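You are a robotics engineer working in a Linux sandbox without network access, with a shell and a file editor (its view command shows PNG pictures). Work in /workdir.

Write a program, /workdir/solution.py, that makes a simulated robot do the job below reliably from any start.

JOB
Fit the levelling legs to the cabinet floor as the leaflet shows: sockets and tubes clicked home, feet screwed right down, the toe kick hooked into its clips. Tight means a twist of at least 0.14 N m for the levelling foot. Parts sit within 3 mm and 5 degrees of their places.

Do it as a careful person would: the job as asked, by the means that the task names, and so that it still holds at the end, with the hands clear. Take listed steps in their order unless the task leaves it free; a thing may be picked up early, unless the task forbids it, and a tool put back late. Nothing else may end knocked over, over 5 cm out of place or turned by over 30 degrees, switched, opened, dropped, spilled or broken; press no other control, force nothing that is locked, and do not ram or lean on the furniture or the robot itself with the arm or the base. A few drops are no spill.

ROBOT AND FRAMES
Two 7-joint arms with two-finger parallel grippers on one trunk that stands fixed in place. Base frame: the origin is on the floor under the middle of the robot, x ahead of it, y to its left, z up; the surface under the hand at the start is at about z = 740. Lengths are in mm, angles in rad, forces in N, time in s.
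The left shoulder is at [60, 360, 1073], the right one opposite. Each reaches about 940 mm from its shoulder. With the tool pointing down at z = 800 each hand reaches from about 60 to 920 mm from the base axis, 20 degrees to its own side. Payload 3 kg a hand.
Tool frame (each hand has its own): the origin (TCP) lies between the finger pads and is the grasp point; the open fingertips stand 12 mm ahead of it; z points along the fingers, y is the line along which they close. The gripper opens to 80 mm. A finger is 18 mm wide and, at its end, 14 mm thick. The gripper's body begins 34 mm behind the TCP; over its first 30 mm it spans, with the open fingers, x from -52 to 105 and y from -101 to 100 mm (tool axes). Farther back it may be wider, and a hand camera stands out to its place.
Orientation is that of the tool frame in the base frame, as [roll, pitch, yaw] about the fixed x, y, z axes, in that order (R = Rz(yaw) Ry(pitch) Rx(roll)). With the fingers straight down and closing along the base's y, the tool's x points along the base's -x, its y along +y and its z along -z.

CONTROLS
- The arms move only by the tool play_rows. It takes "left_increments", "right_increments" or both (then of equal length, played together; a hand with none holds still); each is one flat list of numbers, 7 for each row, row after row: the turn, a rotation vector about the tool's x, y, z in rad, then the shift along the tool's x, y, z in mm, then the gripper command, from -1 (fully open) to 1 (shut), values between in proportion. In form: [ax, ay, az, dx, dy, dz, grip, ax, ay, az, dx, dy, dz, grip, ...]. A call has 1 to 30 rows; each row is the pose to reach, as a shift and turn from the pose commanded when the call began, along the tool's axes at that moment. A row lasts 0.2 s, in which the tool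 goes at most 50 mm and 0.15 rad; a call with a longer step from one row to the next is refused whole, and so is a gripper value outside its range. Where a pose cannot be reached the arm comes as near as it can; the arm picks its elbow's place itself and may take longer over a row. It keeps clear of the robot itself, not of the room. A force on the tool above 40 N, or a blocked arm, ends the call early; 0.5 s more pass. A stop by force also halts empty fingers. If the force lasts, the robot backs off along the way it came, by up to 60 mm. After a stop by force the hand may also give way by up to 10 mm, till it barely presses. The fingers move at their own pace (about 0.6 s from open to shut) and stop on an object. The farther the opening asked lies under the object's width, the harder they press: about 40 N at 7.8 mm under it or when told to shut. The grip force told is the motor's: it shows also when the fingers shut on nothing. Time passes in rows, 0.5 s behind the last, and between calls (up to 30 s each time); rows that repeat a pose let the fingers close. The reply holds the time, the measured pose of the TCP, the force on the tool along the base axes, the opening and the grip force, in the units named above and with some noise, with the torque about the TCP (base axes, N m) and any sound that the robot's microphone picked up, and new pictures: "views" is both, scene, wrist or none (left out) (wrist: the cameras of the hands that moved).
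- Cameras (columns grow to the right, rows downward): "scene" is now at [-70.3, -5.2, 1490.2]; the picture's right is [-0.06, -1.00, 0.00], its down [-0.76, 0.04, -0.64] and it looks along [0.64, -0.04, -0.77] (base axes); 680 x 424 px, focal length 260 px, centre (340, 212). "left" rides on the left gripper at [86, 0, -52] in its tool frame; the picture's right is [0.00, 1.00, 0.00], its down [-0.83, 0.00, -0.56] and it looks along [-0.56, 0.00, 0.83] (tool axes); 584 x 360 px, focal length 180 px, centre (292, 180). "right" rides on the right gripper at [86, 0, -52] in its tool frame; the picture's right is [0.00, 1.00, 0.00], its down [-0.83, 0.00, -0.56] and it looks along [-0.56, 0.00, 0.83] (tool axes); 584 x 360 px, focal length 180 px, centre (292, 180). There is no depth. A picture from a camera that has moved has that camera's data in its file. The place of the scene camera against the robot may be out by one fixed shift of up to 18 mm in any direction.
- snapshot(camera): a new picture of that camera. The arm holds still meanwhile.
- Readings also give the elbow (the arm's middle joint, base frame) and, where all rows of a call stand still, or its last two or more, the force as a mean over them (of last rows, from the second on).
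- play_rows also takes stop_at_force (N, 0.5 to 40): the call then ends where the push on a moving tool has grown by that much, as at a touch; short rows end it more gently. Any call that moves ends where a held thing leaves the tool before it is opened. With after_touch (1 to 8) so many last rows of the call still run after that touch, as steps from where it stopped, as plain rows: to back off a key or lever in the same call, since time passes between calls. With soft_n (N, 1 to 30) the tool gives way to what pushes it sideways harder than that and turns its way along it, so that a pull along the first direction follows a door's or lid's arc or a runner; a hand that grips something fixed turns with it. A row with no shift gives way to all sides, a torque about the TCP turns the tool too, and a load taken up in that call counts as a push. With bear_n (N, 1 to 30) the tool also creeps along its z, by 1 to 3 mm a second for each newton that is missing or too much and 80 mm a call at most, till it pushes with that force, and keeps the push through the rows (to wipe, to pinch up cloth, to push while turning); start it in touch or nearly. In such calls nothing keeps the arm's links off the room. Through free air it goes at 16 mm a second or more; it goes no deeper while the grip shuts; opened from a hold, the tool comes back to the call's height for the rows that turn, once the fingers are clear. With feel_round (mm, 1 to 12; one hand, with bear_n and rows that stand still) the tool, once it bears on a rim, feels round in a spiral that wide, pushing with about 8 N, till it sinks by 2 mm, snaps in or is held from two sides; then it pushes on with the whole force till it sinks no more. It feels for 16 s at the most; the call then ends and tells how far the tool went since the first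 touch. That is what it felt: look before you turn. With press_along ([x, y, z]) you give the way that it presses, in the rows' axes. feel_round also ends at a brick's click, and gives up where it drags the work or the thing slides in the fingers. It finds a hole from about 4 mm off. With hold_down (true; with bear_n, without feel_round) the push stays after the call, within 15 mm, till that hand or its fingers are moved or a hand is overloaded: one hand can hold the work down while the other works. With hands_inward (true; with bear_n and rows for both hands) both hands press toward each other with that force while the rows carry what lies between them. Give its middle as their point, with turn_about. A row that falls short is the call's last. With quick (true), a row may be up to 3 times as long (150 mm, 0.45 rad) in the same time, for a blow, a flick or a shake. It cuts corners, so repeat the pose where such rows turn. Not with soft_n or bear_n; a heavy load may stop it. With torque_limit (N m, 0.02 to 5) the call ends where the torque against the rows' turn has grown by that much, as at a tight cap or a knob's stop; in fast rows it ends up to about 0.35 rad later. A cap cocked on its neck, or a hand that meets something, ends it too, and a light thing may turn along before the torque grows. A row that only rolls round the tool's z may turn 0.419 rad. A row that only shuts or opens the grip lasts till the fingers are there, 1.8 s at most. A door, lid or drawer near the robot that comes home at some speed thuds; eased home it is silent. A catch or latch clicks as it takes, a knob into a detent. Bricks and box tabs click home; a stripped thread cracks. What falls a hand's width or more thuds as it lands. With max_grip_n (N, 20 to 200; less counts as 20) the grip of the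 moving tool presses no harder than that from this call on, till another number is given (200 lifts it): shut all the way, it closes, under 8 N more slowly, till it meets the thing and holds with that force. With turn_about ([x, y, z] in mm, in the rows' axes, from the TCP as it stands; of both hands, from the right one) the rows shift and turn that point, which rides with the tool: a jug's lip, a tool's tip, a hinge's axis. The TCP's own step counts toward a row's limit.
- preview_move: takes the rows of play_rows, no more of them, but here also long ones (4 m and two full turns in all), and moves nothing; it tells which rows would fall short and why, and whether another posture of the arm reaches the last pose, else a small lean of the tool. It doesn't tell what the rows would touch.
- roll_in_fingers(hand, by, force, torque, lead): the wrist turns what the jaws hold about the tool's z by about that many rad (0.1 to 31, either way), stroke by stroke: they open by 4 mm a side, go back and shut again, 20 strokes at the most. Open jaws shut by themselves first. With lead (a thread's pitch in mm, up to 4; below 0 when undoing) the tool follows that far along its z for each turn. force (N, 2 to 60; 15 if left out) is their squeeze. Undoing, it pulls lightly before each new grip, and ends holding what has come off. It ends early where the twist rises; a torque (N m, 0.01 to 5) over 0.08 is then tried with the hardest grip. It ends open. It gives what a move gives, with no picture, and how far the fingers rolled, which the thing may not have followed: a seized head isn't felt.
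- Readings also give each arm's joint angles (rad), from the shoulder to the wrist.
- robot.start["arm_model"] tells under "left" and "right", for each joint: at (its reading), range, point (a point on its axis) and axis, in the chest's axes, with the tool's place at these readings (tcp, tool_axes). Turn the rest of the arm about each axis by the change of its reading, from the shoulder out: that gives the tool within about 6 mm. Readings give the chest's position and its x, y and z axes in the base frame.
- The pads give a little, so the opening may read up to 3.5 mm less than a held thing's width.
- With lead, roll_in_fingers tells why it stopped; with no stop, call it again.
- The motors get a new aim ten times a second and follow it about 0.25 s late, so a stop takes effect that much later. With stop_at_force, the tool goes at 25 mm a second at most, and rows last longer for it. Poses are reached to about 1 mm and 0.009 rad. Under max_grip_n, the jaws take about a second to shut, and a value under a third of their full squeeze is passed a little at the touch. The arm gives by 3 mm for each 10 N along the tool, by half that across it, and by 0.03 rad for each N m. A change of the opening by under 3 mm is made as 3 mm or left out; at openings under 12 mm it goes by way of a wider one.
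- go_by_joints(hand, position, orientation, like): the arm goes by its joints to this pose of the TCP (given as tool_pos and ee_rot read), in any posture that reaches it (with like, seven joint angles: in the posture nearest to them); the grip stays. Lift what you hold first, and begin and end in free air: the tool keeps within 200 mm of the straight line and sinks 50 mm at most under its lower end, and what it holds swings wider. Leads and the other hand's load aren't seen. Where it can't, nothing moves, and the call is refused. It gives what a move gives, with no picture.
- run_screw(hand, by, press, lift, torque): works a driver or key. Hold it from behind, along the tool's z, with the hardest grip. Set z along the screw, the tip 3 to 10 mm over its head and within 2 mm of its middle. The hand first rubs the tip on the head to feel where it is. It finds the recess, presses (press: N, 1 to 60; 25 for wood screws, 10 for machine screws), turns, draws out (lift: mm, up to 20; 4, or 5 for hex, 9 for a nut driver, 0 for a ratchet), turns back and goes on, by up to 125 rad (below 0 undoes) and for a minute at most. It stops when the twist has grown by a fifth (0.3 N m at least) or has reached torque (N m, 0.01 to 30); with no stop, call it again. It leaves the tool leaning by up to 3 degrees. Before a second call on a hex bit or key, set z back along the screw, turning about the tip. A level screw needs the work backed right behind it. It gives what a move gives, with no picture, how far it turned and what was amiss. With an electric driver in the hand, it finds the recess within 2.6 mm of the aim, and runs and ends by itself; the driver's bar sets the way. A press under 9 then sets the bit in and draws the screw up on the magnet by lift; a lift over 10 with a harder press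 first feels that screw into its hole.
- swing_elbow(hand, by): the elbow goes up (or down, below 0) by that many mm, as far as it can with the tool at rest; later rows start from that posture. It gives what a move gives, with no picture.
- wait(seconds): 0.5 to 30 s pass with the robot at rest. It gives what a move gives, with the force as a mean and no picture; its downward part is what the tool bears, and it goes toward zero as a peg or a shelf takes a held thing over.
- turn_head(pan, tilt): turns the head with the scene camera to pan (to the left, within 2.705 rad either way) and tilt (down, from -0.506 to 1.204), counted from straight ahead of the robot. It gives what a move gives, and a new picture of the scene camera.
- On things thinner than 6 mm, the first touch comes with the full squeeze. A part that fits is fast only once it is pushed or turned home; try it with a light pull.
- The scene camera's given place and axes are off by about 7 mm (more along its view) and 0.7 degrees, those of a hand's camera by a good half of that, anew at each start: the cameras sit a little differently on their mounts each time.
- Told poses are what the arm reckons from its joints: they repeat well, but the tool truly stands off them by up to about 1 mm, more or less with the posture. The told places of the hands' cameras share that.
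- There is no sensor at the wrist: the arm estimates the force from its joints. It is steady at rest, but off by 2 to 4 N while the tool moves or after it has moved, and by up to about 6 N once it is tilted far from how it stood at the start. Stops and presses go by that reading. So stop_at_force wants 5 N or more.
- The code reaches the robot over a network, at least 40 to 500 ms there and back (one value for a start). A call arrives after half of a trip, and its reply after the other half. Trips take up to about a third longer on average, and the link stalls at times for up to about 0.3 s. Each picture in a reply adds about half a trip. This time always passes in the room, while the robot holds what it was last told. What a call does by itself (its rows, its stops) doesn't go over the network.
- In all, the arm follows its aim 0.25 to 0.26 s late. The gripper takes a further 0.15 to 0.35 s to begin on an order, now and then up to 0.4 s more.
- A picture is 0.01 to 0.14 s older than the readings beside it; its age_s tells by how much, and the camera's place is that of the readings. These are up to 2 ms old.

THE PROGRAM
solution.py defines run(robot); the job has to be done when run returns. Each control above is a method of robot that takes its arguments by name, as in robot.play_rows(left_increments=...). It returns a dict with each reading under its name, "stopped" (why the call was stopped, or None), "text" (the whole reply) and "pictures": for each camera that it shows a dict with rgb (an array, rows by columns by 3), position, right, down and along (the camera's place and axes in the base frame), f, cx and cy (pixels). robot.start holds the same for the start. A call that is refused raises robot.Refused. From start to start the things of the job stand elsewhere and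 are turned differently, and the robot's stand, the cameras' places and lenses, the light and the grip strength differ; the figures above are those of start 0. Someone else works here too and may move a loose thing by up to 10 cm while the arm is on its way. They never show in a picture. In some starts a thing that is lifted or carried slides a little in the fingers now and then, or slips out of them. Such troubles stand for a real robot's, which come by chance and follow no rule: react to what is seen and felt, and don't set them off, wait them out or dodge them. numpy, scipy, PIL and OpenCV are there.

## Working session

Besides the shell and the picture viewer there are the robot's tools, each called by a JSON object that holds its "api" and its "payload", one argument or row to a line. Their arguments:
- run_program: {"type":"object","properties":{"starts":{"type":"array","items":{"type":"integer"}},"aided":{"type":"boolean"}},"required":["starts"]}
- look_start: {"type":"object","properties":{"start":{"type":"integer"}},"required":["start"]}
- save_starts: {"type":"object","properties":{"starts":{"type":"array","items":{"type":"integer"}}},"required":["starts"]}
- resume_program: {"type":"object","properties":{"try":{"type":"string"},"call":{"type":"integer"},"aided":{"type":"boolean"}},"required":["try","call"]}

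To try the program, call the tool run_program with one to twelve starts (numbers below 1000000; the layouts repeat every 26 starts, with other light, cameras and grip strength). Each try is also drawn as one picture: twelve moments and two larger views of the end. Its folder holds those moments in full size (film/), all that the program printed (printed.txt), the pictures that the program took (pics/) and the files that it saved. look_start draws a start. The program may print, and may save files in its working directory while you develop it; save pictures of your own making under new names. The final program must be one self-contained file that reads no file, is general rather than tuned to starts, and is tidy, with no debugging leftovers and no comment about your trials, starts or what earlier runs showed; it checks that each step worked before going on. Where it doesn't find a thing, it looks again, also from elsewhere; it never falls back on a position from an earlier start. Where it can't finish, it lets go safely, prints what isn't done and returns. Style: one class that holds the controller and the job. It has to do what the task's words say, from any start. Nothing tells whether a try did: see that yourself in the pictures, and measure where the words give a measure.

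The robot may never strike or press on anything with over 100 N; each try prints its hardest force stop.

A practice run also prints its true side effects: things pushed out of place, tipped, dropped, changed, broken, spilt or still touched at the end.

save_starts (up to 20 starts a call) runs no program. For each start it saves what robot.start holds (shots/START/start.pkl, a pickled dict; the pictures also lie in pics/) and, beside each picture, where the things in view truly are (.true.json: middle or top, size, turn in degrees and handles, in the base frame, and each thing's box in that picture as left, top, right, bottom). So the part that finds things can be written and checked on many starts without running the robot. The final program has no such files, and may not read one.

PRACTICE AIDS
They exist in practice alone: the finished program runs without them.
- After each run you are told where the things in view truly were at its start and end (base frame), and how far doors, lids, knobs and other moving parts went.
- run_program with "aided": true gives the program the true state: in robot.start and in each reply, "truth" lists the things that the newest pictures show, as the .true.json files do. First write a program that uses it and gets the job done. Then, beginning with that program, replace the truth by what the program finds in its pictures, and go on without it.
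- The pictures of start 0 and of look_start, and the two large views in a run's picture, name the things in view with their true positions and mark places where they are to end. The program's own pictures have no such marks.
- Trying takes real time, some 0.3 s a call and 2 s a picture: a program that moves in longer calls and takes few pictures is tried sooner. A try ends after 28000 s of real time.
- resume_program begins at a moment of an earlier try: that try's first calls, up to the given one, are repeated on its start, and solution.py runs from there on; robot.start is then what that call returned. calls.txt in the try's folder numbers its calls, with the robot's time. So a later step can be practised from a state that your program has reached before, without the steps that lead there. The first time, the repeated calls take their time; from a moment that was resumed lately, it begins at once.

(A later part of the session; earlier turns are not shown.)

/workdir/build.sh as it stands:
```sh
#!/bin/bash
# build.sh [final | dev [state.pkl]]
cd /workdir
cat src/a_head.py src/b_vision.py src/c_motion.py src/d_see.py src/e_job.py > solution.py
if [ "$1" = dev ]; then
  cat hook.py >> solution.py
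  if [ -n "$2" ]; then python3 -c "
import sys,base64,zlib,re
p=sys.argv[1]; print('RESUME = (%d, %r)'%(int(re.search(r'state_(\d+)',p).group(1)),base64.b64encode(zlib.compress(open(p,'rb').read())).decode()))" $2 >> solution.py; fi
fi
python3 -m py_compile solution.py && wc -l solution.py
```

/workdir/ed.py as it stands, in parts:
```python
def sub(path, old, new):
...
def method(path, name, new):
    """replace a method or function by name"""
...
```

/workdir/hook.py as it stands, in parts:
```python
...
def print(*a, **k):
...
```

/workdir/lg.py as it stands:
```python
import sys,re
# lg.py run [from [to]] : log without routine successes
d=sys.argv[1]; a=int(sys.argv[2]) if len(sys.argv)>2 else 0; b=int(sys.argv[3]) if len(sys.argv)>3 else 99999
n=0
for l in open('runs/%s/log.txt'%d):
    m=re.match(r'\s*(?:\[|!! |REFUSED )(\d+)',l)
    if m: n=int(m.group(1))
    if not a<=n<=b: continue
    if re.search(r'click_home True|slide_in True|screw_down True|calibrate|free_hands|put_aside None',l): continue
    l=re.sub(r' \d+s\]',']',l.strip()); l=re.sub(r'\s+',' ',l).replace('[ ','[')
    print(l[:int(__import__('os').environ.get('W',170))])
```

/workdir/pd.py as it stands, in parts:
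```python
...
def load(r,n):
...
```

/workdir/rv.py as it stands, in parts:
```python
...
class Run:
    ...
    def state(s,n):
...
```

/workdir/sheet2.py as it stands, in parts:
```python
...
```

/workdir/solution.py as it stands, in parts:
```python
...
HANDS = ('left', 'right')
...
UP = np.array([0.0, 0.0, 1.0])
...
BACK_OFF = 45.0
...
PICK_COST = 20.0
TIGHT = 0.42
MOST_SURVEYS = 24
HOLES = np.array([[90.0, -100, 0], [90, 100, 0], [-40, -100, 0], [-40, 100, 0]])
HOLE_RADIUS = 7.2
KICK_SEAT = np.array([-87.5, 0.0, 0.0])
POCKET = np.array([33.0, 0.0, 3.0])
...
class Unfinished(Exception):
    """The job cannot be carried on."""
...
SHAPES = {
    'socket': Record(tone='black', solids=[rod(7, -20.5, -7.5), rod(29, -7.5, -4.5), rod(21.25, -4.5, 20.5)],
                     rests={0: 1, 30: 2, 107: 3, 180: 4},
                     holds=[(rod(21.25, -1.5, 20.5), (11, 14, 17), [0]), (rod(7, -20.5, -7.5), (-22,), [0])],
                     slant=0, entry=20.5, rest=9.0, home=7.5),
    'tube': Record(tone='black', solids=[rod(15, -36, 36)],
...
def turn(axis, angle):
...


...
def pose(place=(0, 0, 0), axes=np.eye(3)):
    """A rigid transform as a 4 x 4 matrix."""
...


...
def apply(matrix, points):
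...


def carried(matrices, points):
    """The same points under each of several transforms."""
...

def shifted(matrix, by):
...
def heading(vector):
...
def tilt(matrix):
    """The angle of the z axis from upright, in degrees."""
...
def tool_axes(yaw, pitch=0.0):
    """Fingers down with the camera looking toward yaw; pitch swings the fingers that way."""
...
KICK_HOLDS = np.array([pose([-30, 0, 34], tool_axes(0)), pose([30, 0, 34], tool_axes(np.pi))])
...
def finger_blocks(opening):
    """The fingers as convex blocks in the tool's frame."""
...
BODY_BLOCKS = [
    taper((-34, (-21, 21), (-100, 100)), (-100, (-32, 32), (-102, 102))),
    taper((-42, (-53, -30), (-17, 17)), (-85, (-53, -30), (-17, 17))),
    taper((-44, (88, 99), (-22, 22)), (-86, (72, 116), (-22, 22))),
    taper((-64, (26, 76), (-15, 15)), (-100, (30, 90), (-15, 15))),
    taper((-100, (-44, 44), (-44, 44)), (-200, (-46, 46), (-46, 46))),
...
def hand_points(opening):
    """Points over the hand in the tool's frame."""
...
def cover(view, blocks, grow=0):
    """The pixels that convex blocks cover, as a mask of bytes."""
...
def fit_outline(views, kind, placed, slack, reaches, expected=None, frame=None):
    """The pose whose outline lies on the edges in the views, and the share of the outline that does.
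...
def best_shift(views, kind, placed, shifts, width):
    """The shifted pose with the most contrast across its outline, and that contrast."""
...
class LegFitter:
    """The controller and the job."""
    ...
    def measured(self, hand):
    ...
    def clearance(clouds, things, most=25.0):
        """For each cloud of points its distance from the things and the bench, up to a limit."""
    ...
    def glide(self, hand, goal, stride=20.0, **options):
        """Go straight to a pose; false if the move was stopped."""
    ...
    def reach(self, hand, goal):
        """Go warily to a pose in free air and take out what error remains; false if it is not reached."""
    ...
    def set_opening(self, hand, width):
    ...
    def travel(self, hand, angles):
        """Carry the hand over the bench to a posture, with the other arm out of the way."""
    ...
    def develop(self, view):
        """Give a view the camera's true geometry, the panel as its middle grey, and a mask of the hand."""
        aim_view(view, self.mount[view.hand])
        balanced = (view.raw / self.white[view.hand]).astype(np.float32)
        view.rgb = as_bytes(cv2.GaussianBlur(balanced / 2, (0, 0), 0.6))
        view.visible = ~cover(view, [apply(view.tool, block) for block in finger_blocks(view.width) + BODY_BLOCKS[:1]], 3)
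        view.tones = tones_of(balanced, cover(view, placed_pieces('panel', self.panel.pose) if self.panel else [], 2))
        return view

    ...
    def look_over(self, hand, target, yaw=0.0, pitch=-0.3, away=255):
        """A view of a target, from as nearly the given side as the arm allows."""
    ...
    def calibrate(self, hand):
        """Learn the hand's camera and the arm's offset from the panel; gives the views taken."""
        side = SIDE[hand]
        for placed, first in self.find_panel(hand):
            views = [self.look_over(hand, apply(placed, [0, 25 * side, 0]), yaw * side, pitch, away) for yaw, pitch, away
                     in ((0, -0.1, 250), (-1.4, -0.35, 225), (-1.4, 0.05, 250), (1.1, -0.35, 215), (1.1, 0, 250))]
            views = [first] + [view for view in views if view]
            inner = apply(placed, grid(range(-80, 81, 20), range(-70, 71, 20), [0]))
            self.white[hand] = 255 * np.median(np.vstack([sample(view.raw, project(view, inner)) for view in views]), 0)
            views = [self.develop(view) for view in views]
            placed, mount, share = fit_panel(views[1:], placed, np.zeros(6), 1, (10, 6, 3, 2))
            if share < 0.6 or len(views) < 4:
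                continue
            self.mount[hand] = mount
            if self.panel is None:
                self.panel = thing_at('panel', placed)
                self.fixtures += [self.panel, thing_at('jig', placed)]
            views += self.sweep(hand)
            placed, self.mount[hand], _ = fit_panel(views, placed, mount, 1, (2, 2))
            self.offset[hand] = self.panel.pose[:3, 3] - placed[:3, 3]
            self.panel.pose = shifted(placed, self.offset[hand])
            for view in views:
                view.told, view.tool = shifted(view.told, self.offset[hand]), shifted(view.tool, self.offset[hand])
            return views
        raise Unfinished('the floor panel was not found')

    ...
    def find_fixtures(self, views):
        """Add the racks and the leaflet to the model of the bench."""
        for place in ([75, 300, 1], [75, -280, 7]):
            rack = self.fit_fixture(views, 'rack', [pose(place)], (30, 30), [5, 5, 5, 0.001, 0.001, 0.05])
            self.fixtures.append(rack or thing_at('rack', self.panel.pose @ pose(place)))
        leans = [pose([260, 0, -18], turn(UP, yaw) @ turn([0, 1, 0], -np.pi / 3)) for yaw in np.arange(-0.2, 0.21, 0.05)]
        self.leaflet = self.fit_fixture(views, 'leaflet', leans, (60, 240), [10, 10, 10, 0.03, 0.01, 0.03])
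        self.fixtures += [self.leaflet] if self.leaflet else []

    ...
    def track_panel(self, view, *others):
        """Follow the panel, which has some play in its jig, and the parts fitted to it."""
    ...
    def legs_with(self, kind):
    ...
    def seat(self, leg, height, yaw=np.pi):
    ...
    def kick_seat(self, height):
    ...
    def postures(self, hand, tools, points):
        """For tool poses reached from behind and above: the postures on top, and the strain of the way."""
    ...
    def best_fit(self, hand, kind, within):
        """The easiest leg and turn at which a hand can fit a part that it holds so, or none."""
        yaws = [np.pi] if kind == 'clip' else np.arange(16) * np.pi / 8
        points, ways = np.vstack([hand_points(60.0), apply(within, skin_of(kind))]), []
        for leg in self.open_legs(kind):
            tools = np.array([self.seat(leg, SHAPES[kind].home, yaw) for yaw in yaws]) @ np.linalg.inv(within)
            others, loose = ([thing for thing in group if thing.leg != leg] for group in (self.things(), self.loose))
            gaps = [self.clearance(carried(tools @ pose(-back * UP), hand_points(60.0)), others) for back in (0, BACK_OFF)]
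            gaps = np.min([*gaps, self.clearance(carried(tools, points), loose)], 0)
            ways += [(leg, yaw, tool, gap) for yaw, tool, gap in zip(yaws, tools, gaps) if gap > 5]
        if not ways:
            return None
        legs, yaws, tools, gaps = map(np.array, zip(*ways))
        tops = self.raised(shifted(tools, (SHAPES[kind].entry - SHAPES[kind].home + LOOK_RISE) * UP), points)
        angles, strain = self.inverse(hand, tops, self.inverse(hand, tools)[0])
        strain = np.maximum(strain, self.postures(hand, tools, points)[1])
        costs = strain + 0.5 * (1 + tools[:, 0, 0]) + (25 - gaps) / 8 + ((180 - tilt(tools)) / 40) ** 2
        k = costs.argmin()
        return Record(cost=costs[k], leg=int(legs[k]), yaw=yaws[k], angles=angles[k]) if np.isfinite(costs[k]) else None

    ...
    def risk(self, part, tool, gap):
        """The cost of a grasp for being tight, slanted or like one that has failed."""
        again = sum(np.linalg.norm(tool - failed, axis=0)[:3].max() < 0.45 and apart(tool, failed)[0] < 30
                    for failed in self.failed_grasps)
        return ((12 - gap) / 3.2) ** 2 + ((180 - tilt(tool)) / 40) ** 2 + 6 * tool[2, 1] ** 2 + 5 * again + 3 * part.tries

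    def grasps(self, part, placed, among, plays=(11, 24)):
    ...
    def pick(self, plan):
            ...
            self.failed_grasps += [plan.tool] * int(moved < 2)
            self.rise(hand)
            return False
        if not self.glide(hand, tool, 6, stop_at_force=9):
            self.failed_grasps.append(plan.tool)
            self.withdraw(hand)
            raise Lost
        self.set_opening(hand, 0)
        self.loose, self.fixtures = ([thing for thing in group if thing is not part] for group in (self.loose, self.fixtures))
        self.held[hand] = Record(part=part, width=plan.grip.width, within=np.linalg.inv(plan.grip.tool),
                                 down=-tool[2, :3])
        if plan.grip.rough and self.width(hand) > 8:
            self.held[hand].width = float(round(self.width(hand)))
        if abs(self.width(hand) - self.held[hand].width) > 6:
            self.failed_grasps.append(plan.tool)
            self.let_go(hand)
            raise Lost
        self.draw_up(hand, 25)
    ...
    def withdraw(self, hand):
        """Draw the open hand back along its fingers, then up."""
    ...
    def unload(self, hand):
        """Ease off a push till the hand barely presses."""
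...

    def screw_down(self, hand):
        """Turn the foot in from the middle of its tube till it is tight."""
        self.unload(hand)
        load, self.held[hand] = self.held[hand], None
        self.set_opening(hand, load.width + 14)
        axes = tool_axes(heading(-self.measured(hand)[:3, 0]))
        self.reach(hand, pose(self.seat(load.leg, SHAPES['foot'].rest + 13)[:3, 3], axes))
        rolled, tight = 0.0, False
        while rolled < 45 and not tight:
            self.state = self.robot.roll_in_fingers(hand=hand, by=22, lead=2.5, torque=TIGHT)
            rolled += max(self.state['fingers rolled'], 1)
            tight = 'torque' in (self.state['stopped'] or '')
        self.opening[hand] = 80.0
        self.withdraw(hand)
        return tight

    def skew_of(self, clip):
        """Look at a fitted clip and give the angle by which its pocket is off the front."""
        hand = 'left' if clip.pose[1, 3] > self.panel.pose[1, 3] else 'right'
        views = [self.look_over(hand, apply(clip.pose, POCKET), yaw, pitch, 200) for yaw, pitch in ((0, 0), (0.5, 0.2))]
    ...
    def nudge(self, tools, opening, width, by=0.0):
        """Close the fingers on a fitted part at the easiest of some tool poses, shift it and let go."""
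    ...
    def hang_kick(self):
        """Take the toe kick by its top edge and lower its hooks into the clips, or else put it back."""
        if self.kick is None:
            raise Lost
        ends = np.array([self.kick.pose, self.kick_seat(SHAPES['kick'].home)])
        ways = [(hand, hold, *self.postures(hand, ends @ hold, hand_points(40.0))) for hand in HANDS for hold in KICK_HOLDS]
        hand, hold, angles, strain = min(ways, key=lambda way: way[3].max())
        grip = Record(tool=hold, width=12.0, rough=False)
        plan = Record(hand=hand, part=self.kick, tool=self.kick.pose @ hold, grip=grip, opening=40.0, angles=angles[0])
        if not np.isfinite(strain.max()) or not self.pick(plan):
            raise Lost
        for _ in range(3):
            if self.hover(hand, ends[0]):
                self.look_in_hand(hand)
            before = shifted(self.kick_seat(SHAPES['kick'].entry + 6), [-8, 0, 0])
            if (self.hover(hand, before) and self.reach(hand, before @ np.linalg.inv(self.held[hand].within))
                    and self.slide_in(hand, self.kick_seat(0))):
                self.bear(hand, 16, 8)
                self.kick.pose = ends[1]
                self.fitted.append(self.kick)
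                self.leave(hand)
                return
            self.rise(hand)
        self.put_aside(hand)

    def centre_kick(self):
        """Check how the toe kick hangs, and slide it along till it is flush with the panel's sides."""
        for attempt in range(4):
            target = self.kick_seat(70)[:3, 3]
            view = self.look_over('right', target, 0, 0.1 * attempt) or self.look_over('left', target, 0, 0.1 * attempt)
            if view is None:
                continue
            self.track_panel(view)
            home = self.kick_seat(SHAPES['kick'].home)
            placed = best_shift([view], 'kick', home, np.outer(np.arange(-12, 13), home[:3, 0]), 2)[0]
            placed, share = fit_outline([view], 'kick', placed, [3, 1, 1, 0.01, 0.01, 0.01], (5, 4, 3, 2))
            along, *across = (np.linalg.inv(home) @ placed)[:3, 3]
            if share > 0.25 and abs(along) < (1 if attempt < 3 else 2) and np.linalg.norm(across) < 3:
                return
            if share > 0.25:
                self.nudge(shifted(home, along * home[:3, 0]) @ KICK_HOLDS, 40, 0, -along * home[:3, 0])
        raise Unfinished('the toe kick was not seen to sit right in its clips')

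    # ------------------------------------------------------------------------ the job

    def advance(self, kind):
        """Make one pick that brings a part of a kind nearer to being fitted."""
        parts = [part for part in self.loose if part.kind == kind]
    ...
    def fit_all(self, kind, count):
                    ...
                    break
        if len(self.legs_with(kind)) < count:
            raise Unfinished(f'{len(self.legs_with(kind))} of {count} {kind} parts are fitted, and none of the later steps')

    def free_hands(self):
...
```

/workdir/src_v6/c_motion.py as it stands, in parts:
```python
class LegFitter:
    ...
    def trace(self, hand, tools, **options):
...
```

```bash
cd /workdir; for r in 029_start120 029_start111 029_start130; do echo == $r; grep -n "skew_of\|slide_in\|click_home" runs/$r/log.txt | sed 's/  */ /g' | cut -c1-100 | grep -v "click_home True"; done | head -70
```

```text
== 029_start120
7: [88 152s] slide_in True h7.8 off[1. 0.2]
12: [113 201s] slide_in True h7.8 off[0.8 0.8]
17: [137 247s] slide_in True h8.3 off[ 0.7 -0.1]
30: [245 441s] slide_in True h8.2 off[0.9 0.8]
39: [287 530s] slide_in True h43.8 off[-0. 0.6]
44: [311 581s] slide_in True h43.8 off[-0.1 -0.8]
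49: [338 632s] slide_in True h43.8 off[-0.1 -0.2]
57: [386 730s] slide_in True h46.2 off[-0. 1.5]
62: [411 786s] slide_in True h38.9 off[ 0.3 -1.4]
66: [435 830s] slide_in True h38.8 off[ 0.7 -0.2]
67: [447 849s] skew_of 0.4deg err[ 0.2 -1.3 -0.4] dt0 dyaw-1
68: [455 862s] skew_of -0.2deg err[ 0.2 -1.4 -0.4] dt0 dyaw-0
75: [495 950s] slide_in True h83.4 off[0.4 0.9]
83: [545 1127s] slide_in True h83.0 off[-0.4 0.7]
91: [594 1304s] slide_in True h83.7 off[0.6 0.6]
99: [645 1487s] slide_in True h84.0 off[-0.1 1.2]
101: [661 1606s] skew_of -0.7deg err[-0.1 -1.3 -0.5] dt0 dyaw0
102: [669 1620s] skew_of -1.4deg err[-0.6 -2. -0.5] dt0 dyaw-0
105: [690 1663s] slide_in True h47.1 off[0.5 0.3]
== 029_start111
7: [89 158s] slide_in True h7.7 off[ 0.6 -0.2]
12: [114 210s] slide_in True h8.2 off[ 0.9 -0.3]
20: [160 306s] slide_in True h8.4 off[0.2 0.2]
28: [207 406s] slide_in True h7.6 off[1. 0.5]
36: [248 497s] slide_in True h44.4 off[1.3 0.1]
41: [278 562s] slide_in True h44.0 off[-0.8 2.5]
46: [302 611s] slide_in True h42.8 off[1. 0.3]
56: [385 757s] slide_in True h43.3 off[ 0.5 -1.1]
61: [411 808s] slide_in True h37.4 off[1. 0.2]
65: [437 865s] slide_in True h38.1 off[0.9 0.3]
66: [447 883s] skew_of -0.8deg err[-1.9 -0.4 -0.5] dt0 dyaw-1
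67: [454 896s] skew_of 0.5deg err[-1. -0.8 -0.6] dt0 dyaw-0
71: [475 942s] slide_in True h82.6 off[ 1.3 -0.4]
76: [499 1083s] slide_in True h82.2 off[0.9 0. ]
81: [524 1222s] slide_in True h82.5 off[1.9 0.3]
89: [570 1403s] slide_in True h83.0 off[0.8 0.2]
91: [583 1500s] skew_of -0.7deg err[-1.5 -0.2 -0.6] dt0 dyaw0
92: [590 1513s] skew_of 0.8deg err[-1. -0.6 -0.6] dt0 dyaw1
95: [613 1561s] slide_in True h46.2 off[0.4 0. ]
== 029_start130
7: [93 138s] slide_in True h9.0 off[0.1 0.2]
12: [121 190s] slide_in True h8.4 off[0. 0.3]
17: [146 234s] slide_in True h9.0 off[0.2 0.2]
25: [194 324s] slide_in True h8.1 off[-0.3 0.8]
32: [227 382s] slide_in True h42.7 off[-1.1 -0. ]
37: [249 422s] slide_in True h43.7 off[-0.1 -1.5]
45: [296 516s] slide_in True h42.2 off[0.8 0.8]
53: [348 610s] slide_in True h43.2 off[-0.1 3. ]
58: [372 650s] slide_in True h36.7 off[0.1 0.2]
65: [417 731s] slide_in True h36.6 off[-0. 0.2]
66: [427 743s] skew_of -1.2deg err[ 0.2 -0.9 -0.4] dt0 dyaw1
67: [435 754s] skew_of -1.4deg err[ 0.8 -0.8 -0.6] dt0 dyaw0
76: [508 863s] slide_in True h84.3 off[-1.2 1.2]
81: [536 1000s] slide_in True h83.2 off[-0.2 0.5]
94: [639 1231s] slide_in True h83.9 off[-0.2 1.2]
102: [685 1403s] slide_in True h83.7 off[0.5 0.9]
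104: [697 1496s] skew_of -0.3deg err[ 0.2 -1.2 -0.4] dt0 dyaw1
105: [705 1507s] skew_of -0.9deg err[ 0.3 -0.8 -0.5] dt0 dyaw1
108: [725 1545s] slide_in True h46.0 off[-0. 0.9]
```

```bash
cd /workdir; tail -32 runs/029_start120/trace.txt | cut -c1-170; python3 - <<'E'
from rv import *
R=Run('runs/029_start120')
for n in sorted(R.V)[-9:]:
    print(n,[(t['name'][-5:],t['centre'],t['yaw']) for t in R.V[n]['truth'] if t['name'].endswith(('clip','board','panel'))])
E
```

```text
687 1656s play_rows r {'stop_at_force': 12} 11x[  0.2   0.1 100.8   1. ] -> [564.1, -92.6, 869.5] F[-0.5, -0.2, 0.1] w11.8 
688 1657s play_rows r {'stop_at_force': 12} 1x[-0.6 -8.6 -0.2  1. ] -> [573.2, -92.3, 869.6] F[-0.2, -0.1, -1.4] w11.8 
689 1660s play_rows r {'bear_n': 8} 10x[0. 0. 0. 1.] -> [572.7, -92.1, 851.8] F[1.4, -0.4, -1.1] w11.8 
690 1663s play_rows r {'bear_n': 8} 10x[0. 0. 0. 1.] -> [573.2, -91.6, 848.9] F[-1.0, 1.6, 6.5] w11.8 
  [690 1663s] slide_in True h47.1 off[0.5 0.3]
691 1665s play_rows r {'bear_n': 16} 8x[0. 0. 0. 1.] -> [573.4, -91.6, 848.9] F[-3.7, -0.3, 12.8] w11.8 
692 1667s play_rows r  2x[ 0.  -0.  -4.6  1. ] -> [573.3, -91.6, 848.9] F[-0.7, 1.3, 4.4] w11.8 
693 1668s play_rows r  1x[ 0.  -0.  -1.6  1. ] -> [573.0, -92.1, 848.9] F[0.2, 0.2, 0.7] w11.8 
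694 1670s play_rows r  5x[0.  0.  0.  0.3] -> [573.2, -92.1, 847.9] F[0.5, -0.1, 1.2] w27.8 
695 1671s play_rows r  4x[  0.   -0.  -45.    0.3] -> [572.8, -92.1, 892.9] F[-0.2, -0.5, 2.4] w27.8 
  [695 1671s] hang_kick None
696 1675s go_by_joints r   -> [514.8, -62.5, 986.7] F[-0.4, 0.2, 0.5] w27.8 
697 1676s wait r   -> [515.0, -62.7, 986.4] F[-0.3, -0.3, 0.2] w27.8 
699 1679s go_by_joints r   -> [422.0, -341.9, 1023.2] F[-1.2, -0.4, 0.4] w27.8 
700 1681s go_by_joints r   -> [329.6, -620.8, 1010.0] F[0.5, 0.0, 1.2] w27.8 
701 1683s go_by_joints l   -> [450.2, 292.5, 976.8] F[1.4, -0.5, -2.6] w79.7 
702 1686s go_by_joints l   -> [570.9, -35.2, 892.2] F[2.4, 0.5, -0.8] w79.7 
703 1688s play_rows l  5x[0. 0. 0. 0.] -> [571.1, -34.8, 892.3] F[2.4, 0.6, -0.8] w39.7 
704 1690s play_rows l {'stop_at_force': 12} 1x[-0.6  0.4  9.1  0. ] -> [571.7, -35.5, 884.0] F[2.3, 0.0, -0.5] w39.7 
705 1692s play_rows l {'stop_at_force': 12} 5x[ 0.2 -0.2 45.8  0. ] -> [571.6, -35.6, 837.9] F[3.9, -0.7, -0.5] w39.7 
706 1695s play_rows l  5x[0. 0. 0. 1.] -> [571.6, -35.6, 837.7] F[4.5, -0.4, -0.6] w11.8 
707 1696s play_rows l {'stop_at_force': 15} 4x[ 3.8  0.  -0.   1. ] -> [571.0, -31.4, 838.0] F[4.2, -2.0, -1.6] w11.8 
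708 1699s play_rows l  5x[0. 0. 0. 0.] -> [571.3, -31.3, 838.1] F[5.0, -0.7, -1.0] w40.0 
709 1700s play_rows l  4x[ -0.   0. -45.   0.] -> [571.2, -31.1, 882.9] F[2.1, -1.4, -2.3] w40.0 
710 1701s play_rows l  1x[ 0.   0.  -9.8  0. ] -> [571.1, -31.1, 892.3] F[1.4, -0.5, -2.6] w40.0 
711 1704s go_by_joints l   -> [449.9, 294.6, 976.1] F[2.0, -0.7, -1.6] w40.0 
712 1706s go_by_joints l   -> [329.4, 620.8, 1010.3] F[3.1, -0.4, -1.5] w40.0 
713 1708s go_by_joints r   -> [413.7, -340.6, 1019.7] F[-0.6, 0.3, 1.9] w27.8 
714 1711s go_by_joints r   -> [498.3, -62.4, 979.9] F[0.1, -1.4, 1.1] w27.8 
715 1712s wait r   -> [498.3, -62.3, 980.0] F[0.1, -1.4, 1.0] w27.8 
717 1715s go_by_joints r   -> [413.6, -342.8, 1020.0] F[-0.3, 0.1, 0.0] w27.8 
718 1718s go_by_joints r   -> [330.6, -620.4, 1010.8] F[-0.5, -0.7, 0.5] w27.8 
658 [(' clip', [610.0, 39.0, 795.0], -91.0), (' clip', [610.0, -160.0, 795.0], -91.0), ('board', [665.0, -480.0, 791.0], 0.0), ('panel', [660.0, -61.0, 749.0], -90.0)]
661 [(' clip', [610.0, 39.0, 795.0], -91.0), (' clip', [610.0, -160.0, 795.0], -91.0), ('board', [665.0, -480.0, 791.0], 0.0), ('panel', [660.0, -61.0, 749.0], -90.0)]
666 [(' clip', [610.0, 39.0, 795.0], -91.0), (' clip', [610.0, -160.0, 795.0], -91.0), ('board', [665.0, -480.0, 791.0], 0.0), ('panel', [660.0, -61.0, 749.0], -90.0)]
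669 [(' clip', [610.0, 39.0, 795.0], -91.0), (' clip', [610.0, -160.0, 795.0], -91.0), ('board', [665.0, -480.0, 791.0], 0.0), ('panel', [660.0, -61.0, 749.0], -90.0)]
673 [(' clip', [610.0, 39.0, 795.0], -91.0), (' clip', [610.0, -160.0, 795.0], -91.0), ('board', [665.0, -480.0, 791.0], 0.0), ('panel', [660.0, -61.0, 749.0], -90.0)]
676 [(' clip', [610.0, 39.0, 795.0], -91.0), (' clip', [610.0, -160.0, 795.0], -91.0), ('board', [665.0, -480.0, 791.0], 0.0), ('panel', [660.0, -61.0, 749.0], -90.0)]
684 [(' clip', [610.0, 39.0, 795.0], -91.0), (' clip', [610.0, -160.0, 795.0], -91.0), ('board', [667.0, -481.0, 916.0], 0.0)]
698 [(' clip', [610.0, 39.0, 795.0], -87.0), (' clip', [610.0, -162.0, 795.0], -87.0), ('board', [578.0, -65.0, 804.0], -90.0), ('panel', [660.0, -61.0, 749.0], -90.0)]
716 [(' clip', [610.0, 39.0, 795.0], -87.0), (' clip', [610.0, -162.0, 795.0], -87.0), ('board', [577.0, -61.0, 804.0], -90.0), ('panel', [660.0, -61.0, 749.0], -90.0)]
```

```bash
cd /workdir; grep -h "roll_in" runs/029_start120/trace.txt | cut -c1-330 | head -8; python3 - <<'E'
import glob,re,numpy as np
out=[]
for d in sorted(glob.glob('runs/02[29]*')):
    tot=0; z0=None
    for l in open(d+'/trace.txt'):
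        if 'roll_in' in l:
            m=re.search(r'fingers rolled\D*([\d.]+)',l); z=float(re.search(r'-> \[(.*?)\]',l).group(1).split(',')[2]); tot+=float(m.group(1))
        if 'screw_down' in l:
            out.append((tot,z)); tot=0
print(np.array(sorted(out)).round(1).tolist())
E
```

```text
501 1036s roll_in_fingers l {'by': 22, 'torque': 0.42}  -> [619.4, -161.8, 848.0] F[1.6, -1.1, -2.4] w73.0 ['fingers rolled: 18.78', 'strokes: 8', 'stopped: the twist at the wrist rose to the torque asked for']
550 1212s roll_in_fingers l {'by': 22, 'torque': 0.42}  -> [750.4, 38.8, 848.3] F[1.1, 0.9, -2.7] w73.0 ['fingers rolled: 18.989', 'strokes: 8', 'stopped: the twist at the wrist rose to the torque asked for']
599 1370s roll_in_fingers l {'by': 22, 'torque': 0.42}  -> [619.4, 38.7, 848.9] F[2.2, -0.6, -2.0] w71.7 ['fingers rolled: 16.93', 'strokes: 6']
600 1397s roll_in_fingers l {'by': 22, 'torque': 0.42}  -> [619.9, 38.5, 848.7] F[1.2, -1.0, -1.5] w71.7 ['fingers rolled: 2.059', 'strokes: 3', 'stopped: the twist at the wrist rose to the torque asked for']
650 1562s roll_in_fingers r {'by': 22, 'torque': 0.42}  -> [749.4, -161.4, 847.6] F[-0.2, 0.6, 1.2] w72.6 ['fingers rolled: 17.453', 'strokes: 7']
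651 1589s roll_in_fingers r {'by': 22, 'torque': 0.42}  -> [749.6, -161.5, 847.3] F[-0.6, 0.7, 0.3] w72.3 ['fingers rolled: 1.623', 'strokes: 3', 'stopped: the twist at the wrist rose to the torque asked for']
[[18.6, 847.8], [18.6, 845.9], [18.6, 847.6], [18.7, 848.0], [18.7, 848.3], [18.7, 847.1], [18.7, 847.9], [18.7, 848.3], [18.7, 844.7], [18.7, 846.0], [18.7, 847.2], [18.7, 847.3], [18.7, 847.3], [18.7, 847.8], [18.8, 848.0], [18.8, 849.5], [18.8, 847.5], [18.8, 846.8], [18.8, 846.9], [18.8, 847.7], [18.9, 847.2], [18.9, 847.9], [18.9, 848.1], [18.9, 848.4], [18.9, 849.8], [18.9, 846.7], [18.9, 846.7], [18.9, 846.8], [18.9, 847.2], [18.9, 847.5], [18.9, 848.1], [18.9, 848.6], [18.9, 849.7], [18.9, 846.3], [18.9, 847.2], [18.9, 847.6], [18.9, 848.2], [18.9, 848.3], [19.0, 846.9], [19.0, 847.2], [19.0, 848.3], [19.0, 848.7], [19.0, 849.1], [19.0, 850.8], [19.0, 845.4], [19.0, 848.3], [19.0, 846.8], [19.0, 848.3], [19.1, 849.0], [19.1, 845.5], [19.1, 846.7], [19.1, 847.3], [19.1, 847.3], [19.1, 847.8], [19.1, 847.2], [19.1, 847.2], [19.2, 850.2], [19.9, 848.4]]
```

```bash
cd /workdir; python3 - <<'E'
from ed import *
sub('a', "TIGHT = 0.42\n", "TIGHT = 0.42\nTHREAD_PITCH = 2.5\nTHREAD_TURNS = 3\nHOOK_PLAY = 2.0\n")
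method('e', 'screw_down', '''    def screw_down(self, hand):
        """Turn the foot in from the middle of its tube till it is tight; one that binds early is turned back out."""
        self.unload(hand)
        load, self.held[hand] = self.held[hand], None
        self.set_opening(hand, load.width + 14)
        axes = tool_axes(heading(-self.measured(hand)[:3, 0]))
        self.reach(hand, pose(self.seat(load.leg, SHAPES['foot'].rest + 13)[:3, 3], axes))
        rolled, tight, thread = 0.0, False, 2 * np.pi * THREAD_TURNS
        while rolled < 2.4 * thread and not tight:
            self.state = self.robot.roll_in_fingers(hand=hand, by=thread + 3, lead=THREAD_PITCH, torque=TIGHT)
            rolled += max(self.state['fingers rolled'], 1)
            tight = 'torque' in (self.state['stopped'] or '')
        down = rolled > 0.8 * thread
        if not down:
            self.state = self.robot.roll_in_fingers(hand=hand, by=-rolled - 2, lead=-THREAD_PITCH, torque=2 * TIGHT)
        self.set_opening(hand, 74)
        self.withdraw(hand)
        return tight and down
''')
method('e', 'nudge', '''    def nudge(self, tools, opening, width, *shifts):
        """Close the fingers on a fitted part at the easiest of some tool poses, make some shifts and let go."""
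        ways = [(hand, tool, *self.postures(hand, tool[None], hand_points(opening)))
                for hand, tool in product(HANDS, tools)]
        hand, tool, angles, strain = min(ways, key=lambda way: way[3][0])
        if np.isfinite(strain[0]) and self.travel(hand, angles[0]):
            self.set_opening(hand, opening)
            if self.reach(hand, tool @ pose(-BACK_OFF * UP)) and self.reach(hand, tool):
                self.set_opening(hand, width)
                start = self.measured(hand)
                for shift in shifts:
                    self.glide(hand, shifted(start, shift), 1, stop_at_force=15)
                self.set_opening(hand, opening)
            self.withdraw(hand)
''')
method('e', 'centre_kick', '''    def centre_kick(self):
        """Check how the toe kick hangs, and slide it flush with the panel's sides.

        It is slid a little too far at first, which turns back any clip that it has dragged along.
        """
        for attempt in range(4):
            target, pitch = self.kick_seat(70)[:3, 3], 0.1 * attempt
            view = self.look_over('right', target, 0, pitch) or self.look_over('left', target, 0, pitch)
            if view is None:
                continue
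            self.track_panel(view)
            home = self.kick_seat(SHAPES['kick'].home)
            placed = best_shift([view], 'kick', home, np.outer(np.arange(-12, 13), home[:3, 0]), 2)[0]
            placed, share = fit_outline([view], 'kick', placed, [3, 1, 1, 0.01, 0.01, 0.01], (5, 4, 3, 2))
            along, *across = (np.linalg.inv(home) @ placed)[:3, 3]
            if share > 0.25 and abs(along) < (1 if attempt < 3 else 2) and np.linalg.norm(across) < 3:
                return
            if share > 0.25:
                shifts = np.outer([-along - HOOK_PLAY * np.sign(along), -along], home[:3, 0])
                self.nudge(shifted(home, along * home[:3, 0]) @ KICK_HOLDS, 40, 0, *shifts)
        raise Unfinished('the toe kick was not seen to sit right in its clips')
''')
sub('d', """        view.visible = ~cover(view, [apply(view.tool, block) for block in finger_blocks(view.width) + BODY_BLOCKS[:1]], 3)
""", """        blocks = finger_blocks(view.width) + BODY_BLOCKS[:1]
        view.visible = ~cover(view, [apply(view.tool, block) for block in blocks], 3)
""")
sub('d', """            views = [self.look_over(hand, apply(placed, [0, 25 * side, 0]), yaw * side, pitch, away) for yaw, pitch, away
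                     in ((0, -0.1, 250), (-1.4, -0.35, 225), (-1.4, 0.05, 250), (1.1, -0.35, 215), (1.1, 0, 250))]
""", """            target = apply(placed, [0, 25 * side, 0])
            views = [self.look_over(hand, target, yaw * side, pitch, away) for yaw, pitch, away
                     in ((0, -0.1, 250), (-1.4, -0.35, 225), (-1.4, 0.05, 250), (1.1, -0.35, 215), (1.1, 0, 250))]
""")
sub('d', """        leans = [pose([260, 0, -18], turn(UP, yaw) @ turn([0, 1, 0], -np.pi / 3)) for yaw in np.arange(-0.2, 0.21, 0.05)]
""", """        leans = [pose([260, 0, -18], turn(UP, 0.05 * k) @ turn([0, 1, 0], -np.pi / 3)) for k in range(-4, 5)]
""")
sub('e', """            gaps = [self.clearance(carried(tools @ pose(-back * UP), hand_points(60.0)), others) for back in (0, BACK_OFF)]
""", """            gaps = [self.clearance(carried(tools @ pose(-back * UP), hand_points(60.0)), others)
                    for back in (0, BACK_OFF)]
""")
sub('e', """        return ((12 - gap) / 3.2) ** 2 + ((180 - tilt(tool)) / 40) ** 2 + 6 * tool[2, 1] ** 2 + 5 * again + 3 * part.tries
""", """        slant = ((180 - tilt(tool)) / 40) ** 2 + 6 * tool[2, 1] ** 2
        return ((12 - gap) / 3.2) ** 2 + slant + 5 * again + 3 * part.tries
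""")
sub('e', """        self.loose, self.fixtures = ([thing for thing in group if thing is not part] for group in (self.loose, self.fixtures))
""", """        self.loose = [thing for thing in self.loose if thing is not part]
        self.fixtures = [thing for thing in self.fixtures if thing is not part]
""")
sub('e', """        ways = [(hand, hold, *self.postures(hand, ends @ hold, hand_points(40.0))) for hand in HANDS for hold in KICK_HOLDS]
""", """        ways = [(hand, hold, *self.postures(hand, ends @ hold, hand_points(40.0)))
                for hand, hold in product(HANDS, KICK_HOLDS)]
""")
sub('e', """        if len(self.legs_with(kind)) < count:
            raise Unfinished(f'{len(self.legs_with(kind))} of {count} {kind} parts are fitted, and none of the later steps')
""", """        done = len(self.legs_with(kind))
        if done < count:
            raise Unfinished(f'{done} of {count} {kind} parts are fitted, and none of the later steps is done')
""")
E
awk 'length>120{print FILENAME":"FNR": "length}' src/*.py; ./build.sh dev runs/029_start120/state_$(ls runs/029_start120 | grep state_06 | sed 's/state_//;s/.pkl//' | head -2 | tail -1).pkl; ls runs/029_start120 | grep state_06; cat >> solution.py <<'E'
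_sd = LegFitter.screw_down; THREAD_TURNS = 4.5
def _sd2(S, h):
    global THREAD_TURNS
    r = _sd(S, h); THREAD_TURNS = 3; return r
LegFitter.screw_down = _sd2
E
grep -n "^RESUME" solution.py | cut -c1-30; W=120 python3 lg.py 029_start120 595 720
```

```text
1784 solution.py
state_0601.pkl
state_0626.pkl
state_0669.pkl
1686:RESUME = None
1784:RESUME = (626, 'eJzNWgt4T
[601] plan right foot at[857. -40. 761.] t1 lean21 gap12 cost25 -> rest t0 lean20 at[550. -63.]
[611] confirm True foot t0 v0.0 err[0.3 -1.6 1.1] dt0
[619] look_in_hand moved[1.1 0. 1.6] 3.4deg w47.4 err[0.4 0.1 0.9] dt2
[626] plan right foot at[550. -63. 778.] t0 lean0 gap12 cost3 -> fit
[633] confirm True foot t0 v0.0 err[-0.2 -1.3 -0.4] dt0
[642] look_in_hand moved[-0.1 -0. -0.2] 1.2deg w47.4 err[-0.6 0.3 -0.8] dt1
[661] skew_of -0.7deg err[-0.1 -1.3 -0.5] dt0 dyaw0
[669] skew_of -1.4deg err[-0.6 -2. -0.5] dt0 dyaw-0
[676] confirm True kick t1 v0.0 err[-0.4 -0.7 -0.7] dt1
[684] look_in_hand moved[0.2 0. 9.8] 0.5deg w11.8 err[-1.1 -0.5 0.4] dt-1
[695] hang_kick None
calls 718 rss 319 time 1718 cpu 66
```

```bash
cd /workdir; sed -i 's/THREAD_TURNS = 4.5/THREAD_TURNS = 4.2/' solution.py; tail -6 solution.py | cut -c1-80
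```

```text
RESUME = (626, 'eJzNWgt4TNf2n7yDeNS7Hu3Qcr0yZjIzeWj0nL+IQ1OJCnV9ScQ8zuTMZDIzZs4k
_sd = LegFitter.screw_down; THREAD_TURNS = 4.2
def _sd2(S, h):
    global THREAD_TURNS
    r = _sd(S, h); THREAD_TURNS = 3; return r
LegFitter.screw_down = _sd2
```

{"api": "resume_program", "payload": {
  "try": "runs/029_start120",
  "call": 626,
  "aided": true
}}

```text
start 120: the program ran to its end; ended at 4120 s after 1580 calls; force stops 0; side effects: none; picture: runs/030_start120/film.png
truly, at the start (base frame, mm): toe kick clip middle [506.0, -260.0, 749.0], turned -99.0 degrees; toe kick clip middle [621.0, -328.0, 749.0], turned -30.0 degrees; toe kick board middle [665.0, -480.0, 791.0], turned 0.0 degrees; leg socket middle [691.0, 284.0, 766.0], turned -90.0 degrees; leg tube middle [562.0, 167.0, 755.0], turned -125.0 degrees; levelling foot middle [718.0, -549.0, 760.0], turned -44.0 degrees; leg socket middle [691.0, 196.0, 766.0], turned -90.0 degrees; leg tube middle [489.0, 215.0, 755.0], turned 114.0 degrees; levelling foot middle [852.0, -182.0, 760.0], turned -124.0 degrees; leg socket middle [773.0, 340.0, 761.0], turned -97.0 degrees; leg tube middle [652.0, 133.0, 755.0], turned -5.0 degrees; levelling foot middle [857.0, -39.0, 760.0], turned 129.0 degrees; leg socket middle [847.0, 187.0, 760.0], turned 12.0 degrees; leg tube middle [603.0, 264.0, 755.0], turned -5.0 degrees; levelling foot middle [512.0, -410.0, 760.0], turned 102.0 degrees; cabinet floor panel middle [660.0, -60.0, 749.0], turned -90.0 degrees
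truly, at the end (base frame, mm): toe kick clip middle [611.0, 39.0, 797.0], turned -91.0 degrees; toe kick clip middle [609.0, -160.0, 805.0], turned -93.0 degrees; toe kick board middle [665.0, -480.0, 791.0], turned 0.0 degrees; leg socket middle [751.0, 37.0, 768.0], turned -91.0 degrees; leg tube middle [751.0, 38.0, 802.0], turned 88.0 degrees; levelling foot middle [621.0, 41.0, 836.0], turned -57.0 degrees; leg socket middle [619.0, -162.0, 776.0], turned -1.0 degrees; leg tube middle [621.0, 39.0, 802.0], turned 111.0 degrees; levelling foot middle [619.0, -159.0, 844.0], turned -50.0 degrees; leg socket middle [621.0, 38.0, 768.0], turned 165.0 degrees; leg tube middle [749.0, -162.0, 810.0], turned -77.0 degrees; levelling foot middle [749.0, -160.0, 851.0], turned 18.0 degrees; leg socket middle [749.0, -163.0, 776.0], turned -16.0 degrees; leg tube middle [619.0, -161.0, 810.0], turned -112.0 degrees; levelling foot middle [751.0, 39.0, 836.0], turned -2.0 degrees
Not done: 3 of 4 foot parts are fitted, and none of the later steps is done
calls 2206 rss 363 time 4120 cpu 107
```

```bash
cd /workdir; sed -n 18,40p runs/030_start120/trace.txt | cut -c1-260; W=150 python3 lg.py 030_start120 | head -30
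```

```text
646 1487s go_by_joints l   -> [559.5, 37.7, 910.8] F[2.3, 0.8, -3.2] w79.7 
647 1488s wait l   -> [559.8, 38.4, 911.6] F[2.0, 0.1, -2.9] w79.7 
649 1491s go_by_joints l   -> [544.0, 15.4, 903.7] F[3.6, -0.7, -2.4] w79.7 
650 1492s wait l   -> [543.8, 15.1, 903.7] F[3.1, -1.3, -2.3] w79.7 
  [651 1492s] skew_of -0.6deg err[-0.6 -1.4 -0.4] dt0 dyaw-1
652 1495s go_by_joints l   -> [437.1, 316.9, 982.0] F[2.9, 0.2, -1.8] w79.7 
653 1498s go_by_joints l   -> [329.7, 619.4, 1010.5] F[3.0, -0.2, -1.2] w79.7 
654 1501s go_by_joints r   -> [560.0, -161.4, 910.9] F[-0.5, 0.5, 1.6] w64.6 
655 1502s wait r   -> [560.2, -161.8, 910.9] F[-0.4, 0.4, 1.7] w64.6 
657 1504s go_by_joints r   -> [543.9, -185.1, 903.5] F[0.6, 1.4, 0.5] w64.6 
658 1506s wait r   -> [543.9, -185.1, 903.4] F[0.7, 1.4, 0.5] w64.6 
  [659 1506s] skew_of -1.1deg err[-0.7 -1.2 -0.3] dt0 dyaw-1
660 1509s go_by_joints r   -> [329.2, -620.2, 1010.5] F[0.5, 0.3, 0.2] w64.6 
661 1512s go_by_joints l   -> [444.6, 329.2, 986.0] F[2.4, -2.0, -0.7] w79.7 
662 1514s go_by_joints l   -> [559.8, 37.8, 911.0] F[3.4, 0.4, -3.2] w79.7 
663 1516s wait l   -> [559.7, 38.1, 911.4] F[3.5, 0.7, -3.4] w79.7 
665 1518s go_by_joints l   -> [544.3, 15.3, 904.0] F[3.5, 0.1, -2.0] w79.7 
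666 1520s wait l   -> [544.1, 15.4, 903.9] F[3.5, 0.0, -1.9] w79.7 
  [667 1520s] skew_of -0.5deg err[-0.5 -1.5 -0.4] dt0 dyaw-1
668 1523s go_by_joints l   -> [436.3, 317.9, 982.1] F[2.2, -0.7, -1.3] w79.7 
669 1526s go_by_joints l   -> [329.5, 619.7, 1010.8] F[4.2, -2.5, -2.2] w79.7 
670 1529s go_by_joints r   -> [559.6, -161.7, 911.0] F[-1.3, -0.2, 0.4] w64.6 
671 1530s wait r   -> [559.6, -161.9, 911.0] F[-1.2, 0.0, 0.3] w64.6 
[635] skew_of -0.5deg err[-0.6 -1.4 -0.4] dt0 dyaw-1
[643] skew_of -1.0deg err[-0.7 -1.2 -0.3] dt0 dyaw-1
[651] skew_of -0.6deg err[-0.6 -1.4 -0.4] dt0 dyaw-1
[659] skew_of -1.1deg err[-0.7 -1.2 -0.3] dt0 dyaw-1
[667] skew_of -0.5deg err[-0.5 -1.5 -0.4] dt0 dyaw-1
[675] skew_of -0.9deg err[-0.7 -1.3 -0.4] dt0 dyaw-1
[675] plan right foot at[550. -63. 778.] t0 lean0 gap12 cost3 -> fit
[682] confirm True foot t0 v0.0 err[-0.1 -1.3 -0.5] dt1
[690] look_in_hand moved[0.2 -0. 0.6] 0.9deg w47.4 err[-0.7 0.6 -1. ] dt-0
[702] screw_down False
[747] find_parts f1L0 fitted13
[747] plan right foot at[749. -163. 840.] t1 lean1 gap12 cost3 -> fit
[757] confirm True foot t0 v0.0 err[-0.3 -1.5 -0.8] dt0
[763] draw_up LOST
[763] pick LOST
[808] find_parts f1L0 fitted13
[808] plan right foot at[750. -163. 840.] t1 lean1 gap12 cost3 -> fit
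[818] confirm True foot t0 v0.0 err[0.4 -1.8 -0.8] dt0
[824] draw_up LOST
[824] pick LOST
[869] find_parts f1L0 fitted13
[869] plan right foot at[749. -163. 840.] t1 lean1 gap12 cost3 -> fit
[878] confirm True foot t0 v0.0 err[-0.5 -1.8 -0.7] dt0
[884] draw_up LOST
[884] pick LOST
[929] find_parts f0L0 fitted13
[929] plan right foot at[749. -163. 840.] t0 lean0 gap12 cost3 -> fit
[939] confirm True foot t0 v0.0 err[-0.2 -1.9 -0.9] dt0
[945] draw_up LOST
[945] pick LOST
```

View /workdir/runs/030_start120/film.png

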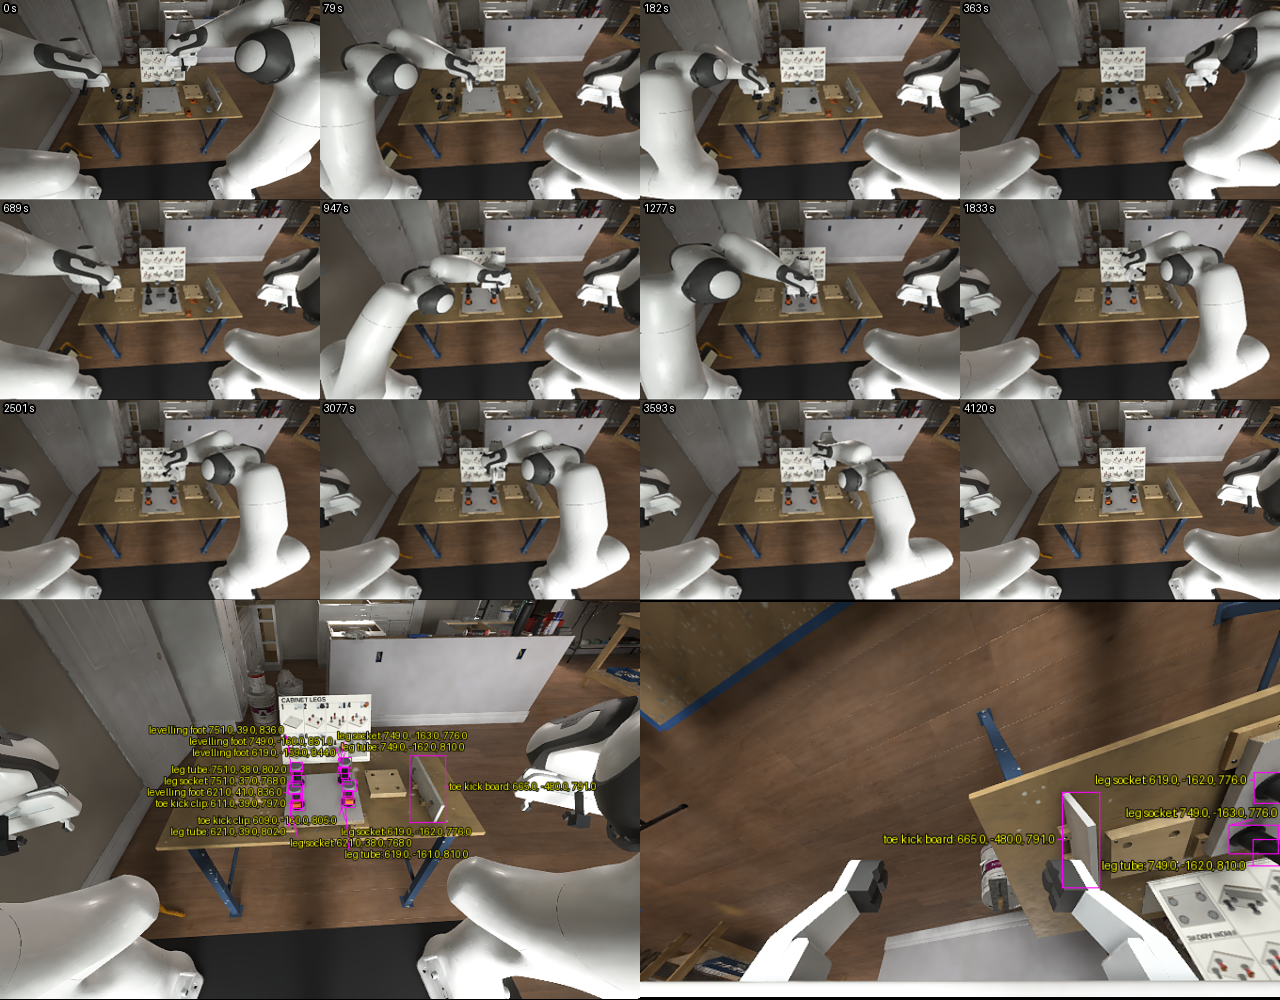

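```bash
cd /workdir; grep -n "^69[5-9]\|^70[0-3]\|^76[0-3]" runs/030_start120/trace.txt | cut -c1-290; python3 - <<'E'
from rv import *
R=Run('runs/030_start120'); last=None
for n in sorted(R.V):
    s=[t['centre'][2] for t in R.V[n]['truth'] if t['name'].endswith('socket')]
    if s and max(s)!=last: last=max(s); print(n,s)
E
```

```text
64:695 1572s play_rows r  5x[ 0.   0.   0.  -0.6] -> [750.1, -161.3, 855.6] F[0.4, -0.3, 0.1] w62.4 
65:696 1573s play_rows r {'stop_at_force': 12} 1x[-0.3 -1.1  0.9 -0.6] -> [750.7, -163.7, 853.8] F[-0.4, 0.6, 1.0] w62.4 
66:697 1574s play_rows r {'stop_at_force': 12} 1x[ 0.3  1.3 -0.9 -0.6] -> [750.6, -162.7, 855.1] F[-0.6, 0.5, 0.6] w62.4 
67:698 1643s roll_in_fingers r {'by': 29.389378290154262, 'torque': 0.42}  -> [749.8, -161.3, 848.6] F[-0.1, 0.6, 0.3] w72.6 ['fingers rolled: 17.453', 'strokes: 7']
68:699 1670s roll_in_fingers r {'by': 29.389378290154262, 'torque': 0.42}  -> [750.1, -161.6, 848.1] F[-1.0, 0.6, 1.4] w71.7 ['fingers rolled: 1.239', 'strokes: 3', 'stopped: the twist at the wrist rose to the torque asked for']
69:700 1741s roll_in_fingers r {'by': -20.692, 'torque': 0.84}  -> [748.7, -161.4, 857.0] F[0.6, 0.5, 1.1] w71.7 ['fingers rolled: -16.93', 'strokes: 6']
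70:701 1743s play_rows r  5x[ 0.   0.   0.  -0.9] -> [748.8, -161.4, 857.0] F[0.5, 0.5, 1.1] w74.6 
71:702 1745s play_rows r  4x[  0.   -0.  -45.   -0.9] -> [748.2, -161.0, 902.4] F[0.4, 0.6, 0.3] w74.6 
73:703 1747s play_rows r  5x[ 0.  0.  0. -1.] -> [748.2, -161.1, 902.2] F[0.3, 0.5, 0.3] w79.7 
118:760 1841s play_rows r  5x[0. 0. 0. 1.] -> [748.6, -162.5, 854.9] F[-1.1, 0.9, 2.4] w47.4 
119:761 1842s play_rows r {'stop_at_force': 10} 6x[ -0.1   0.1 -25.    1. ] -> [748.8, -162.5, 854.8] F[-1.5, 1.6, 1.7] w47.4 ["stopped in row 3 (right hand): the force on the tool changed by as much as was asked; the commanded pose now lies on the row's line, as far along as the tool got"
120:762 1844s play_rows r  5x[ 0.   0.   0.  -0.6] -> [748.9, -163.3, 855.0] F[-0.9, 1.0, 1.5] w64.3 
121:763 1846s play_rows r  4x[ -0.   -0.  -45.   -0.6] -> [749.0, -163.2, 899.9] F[-1.2, 0.6, -0.1] w64.3 
632 [766.0, 766.0, 766.0, 766.0]
1915 [768.0, 776.0, 768.0, 776.0]
```

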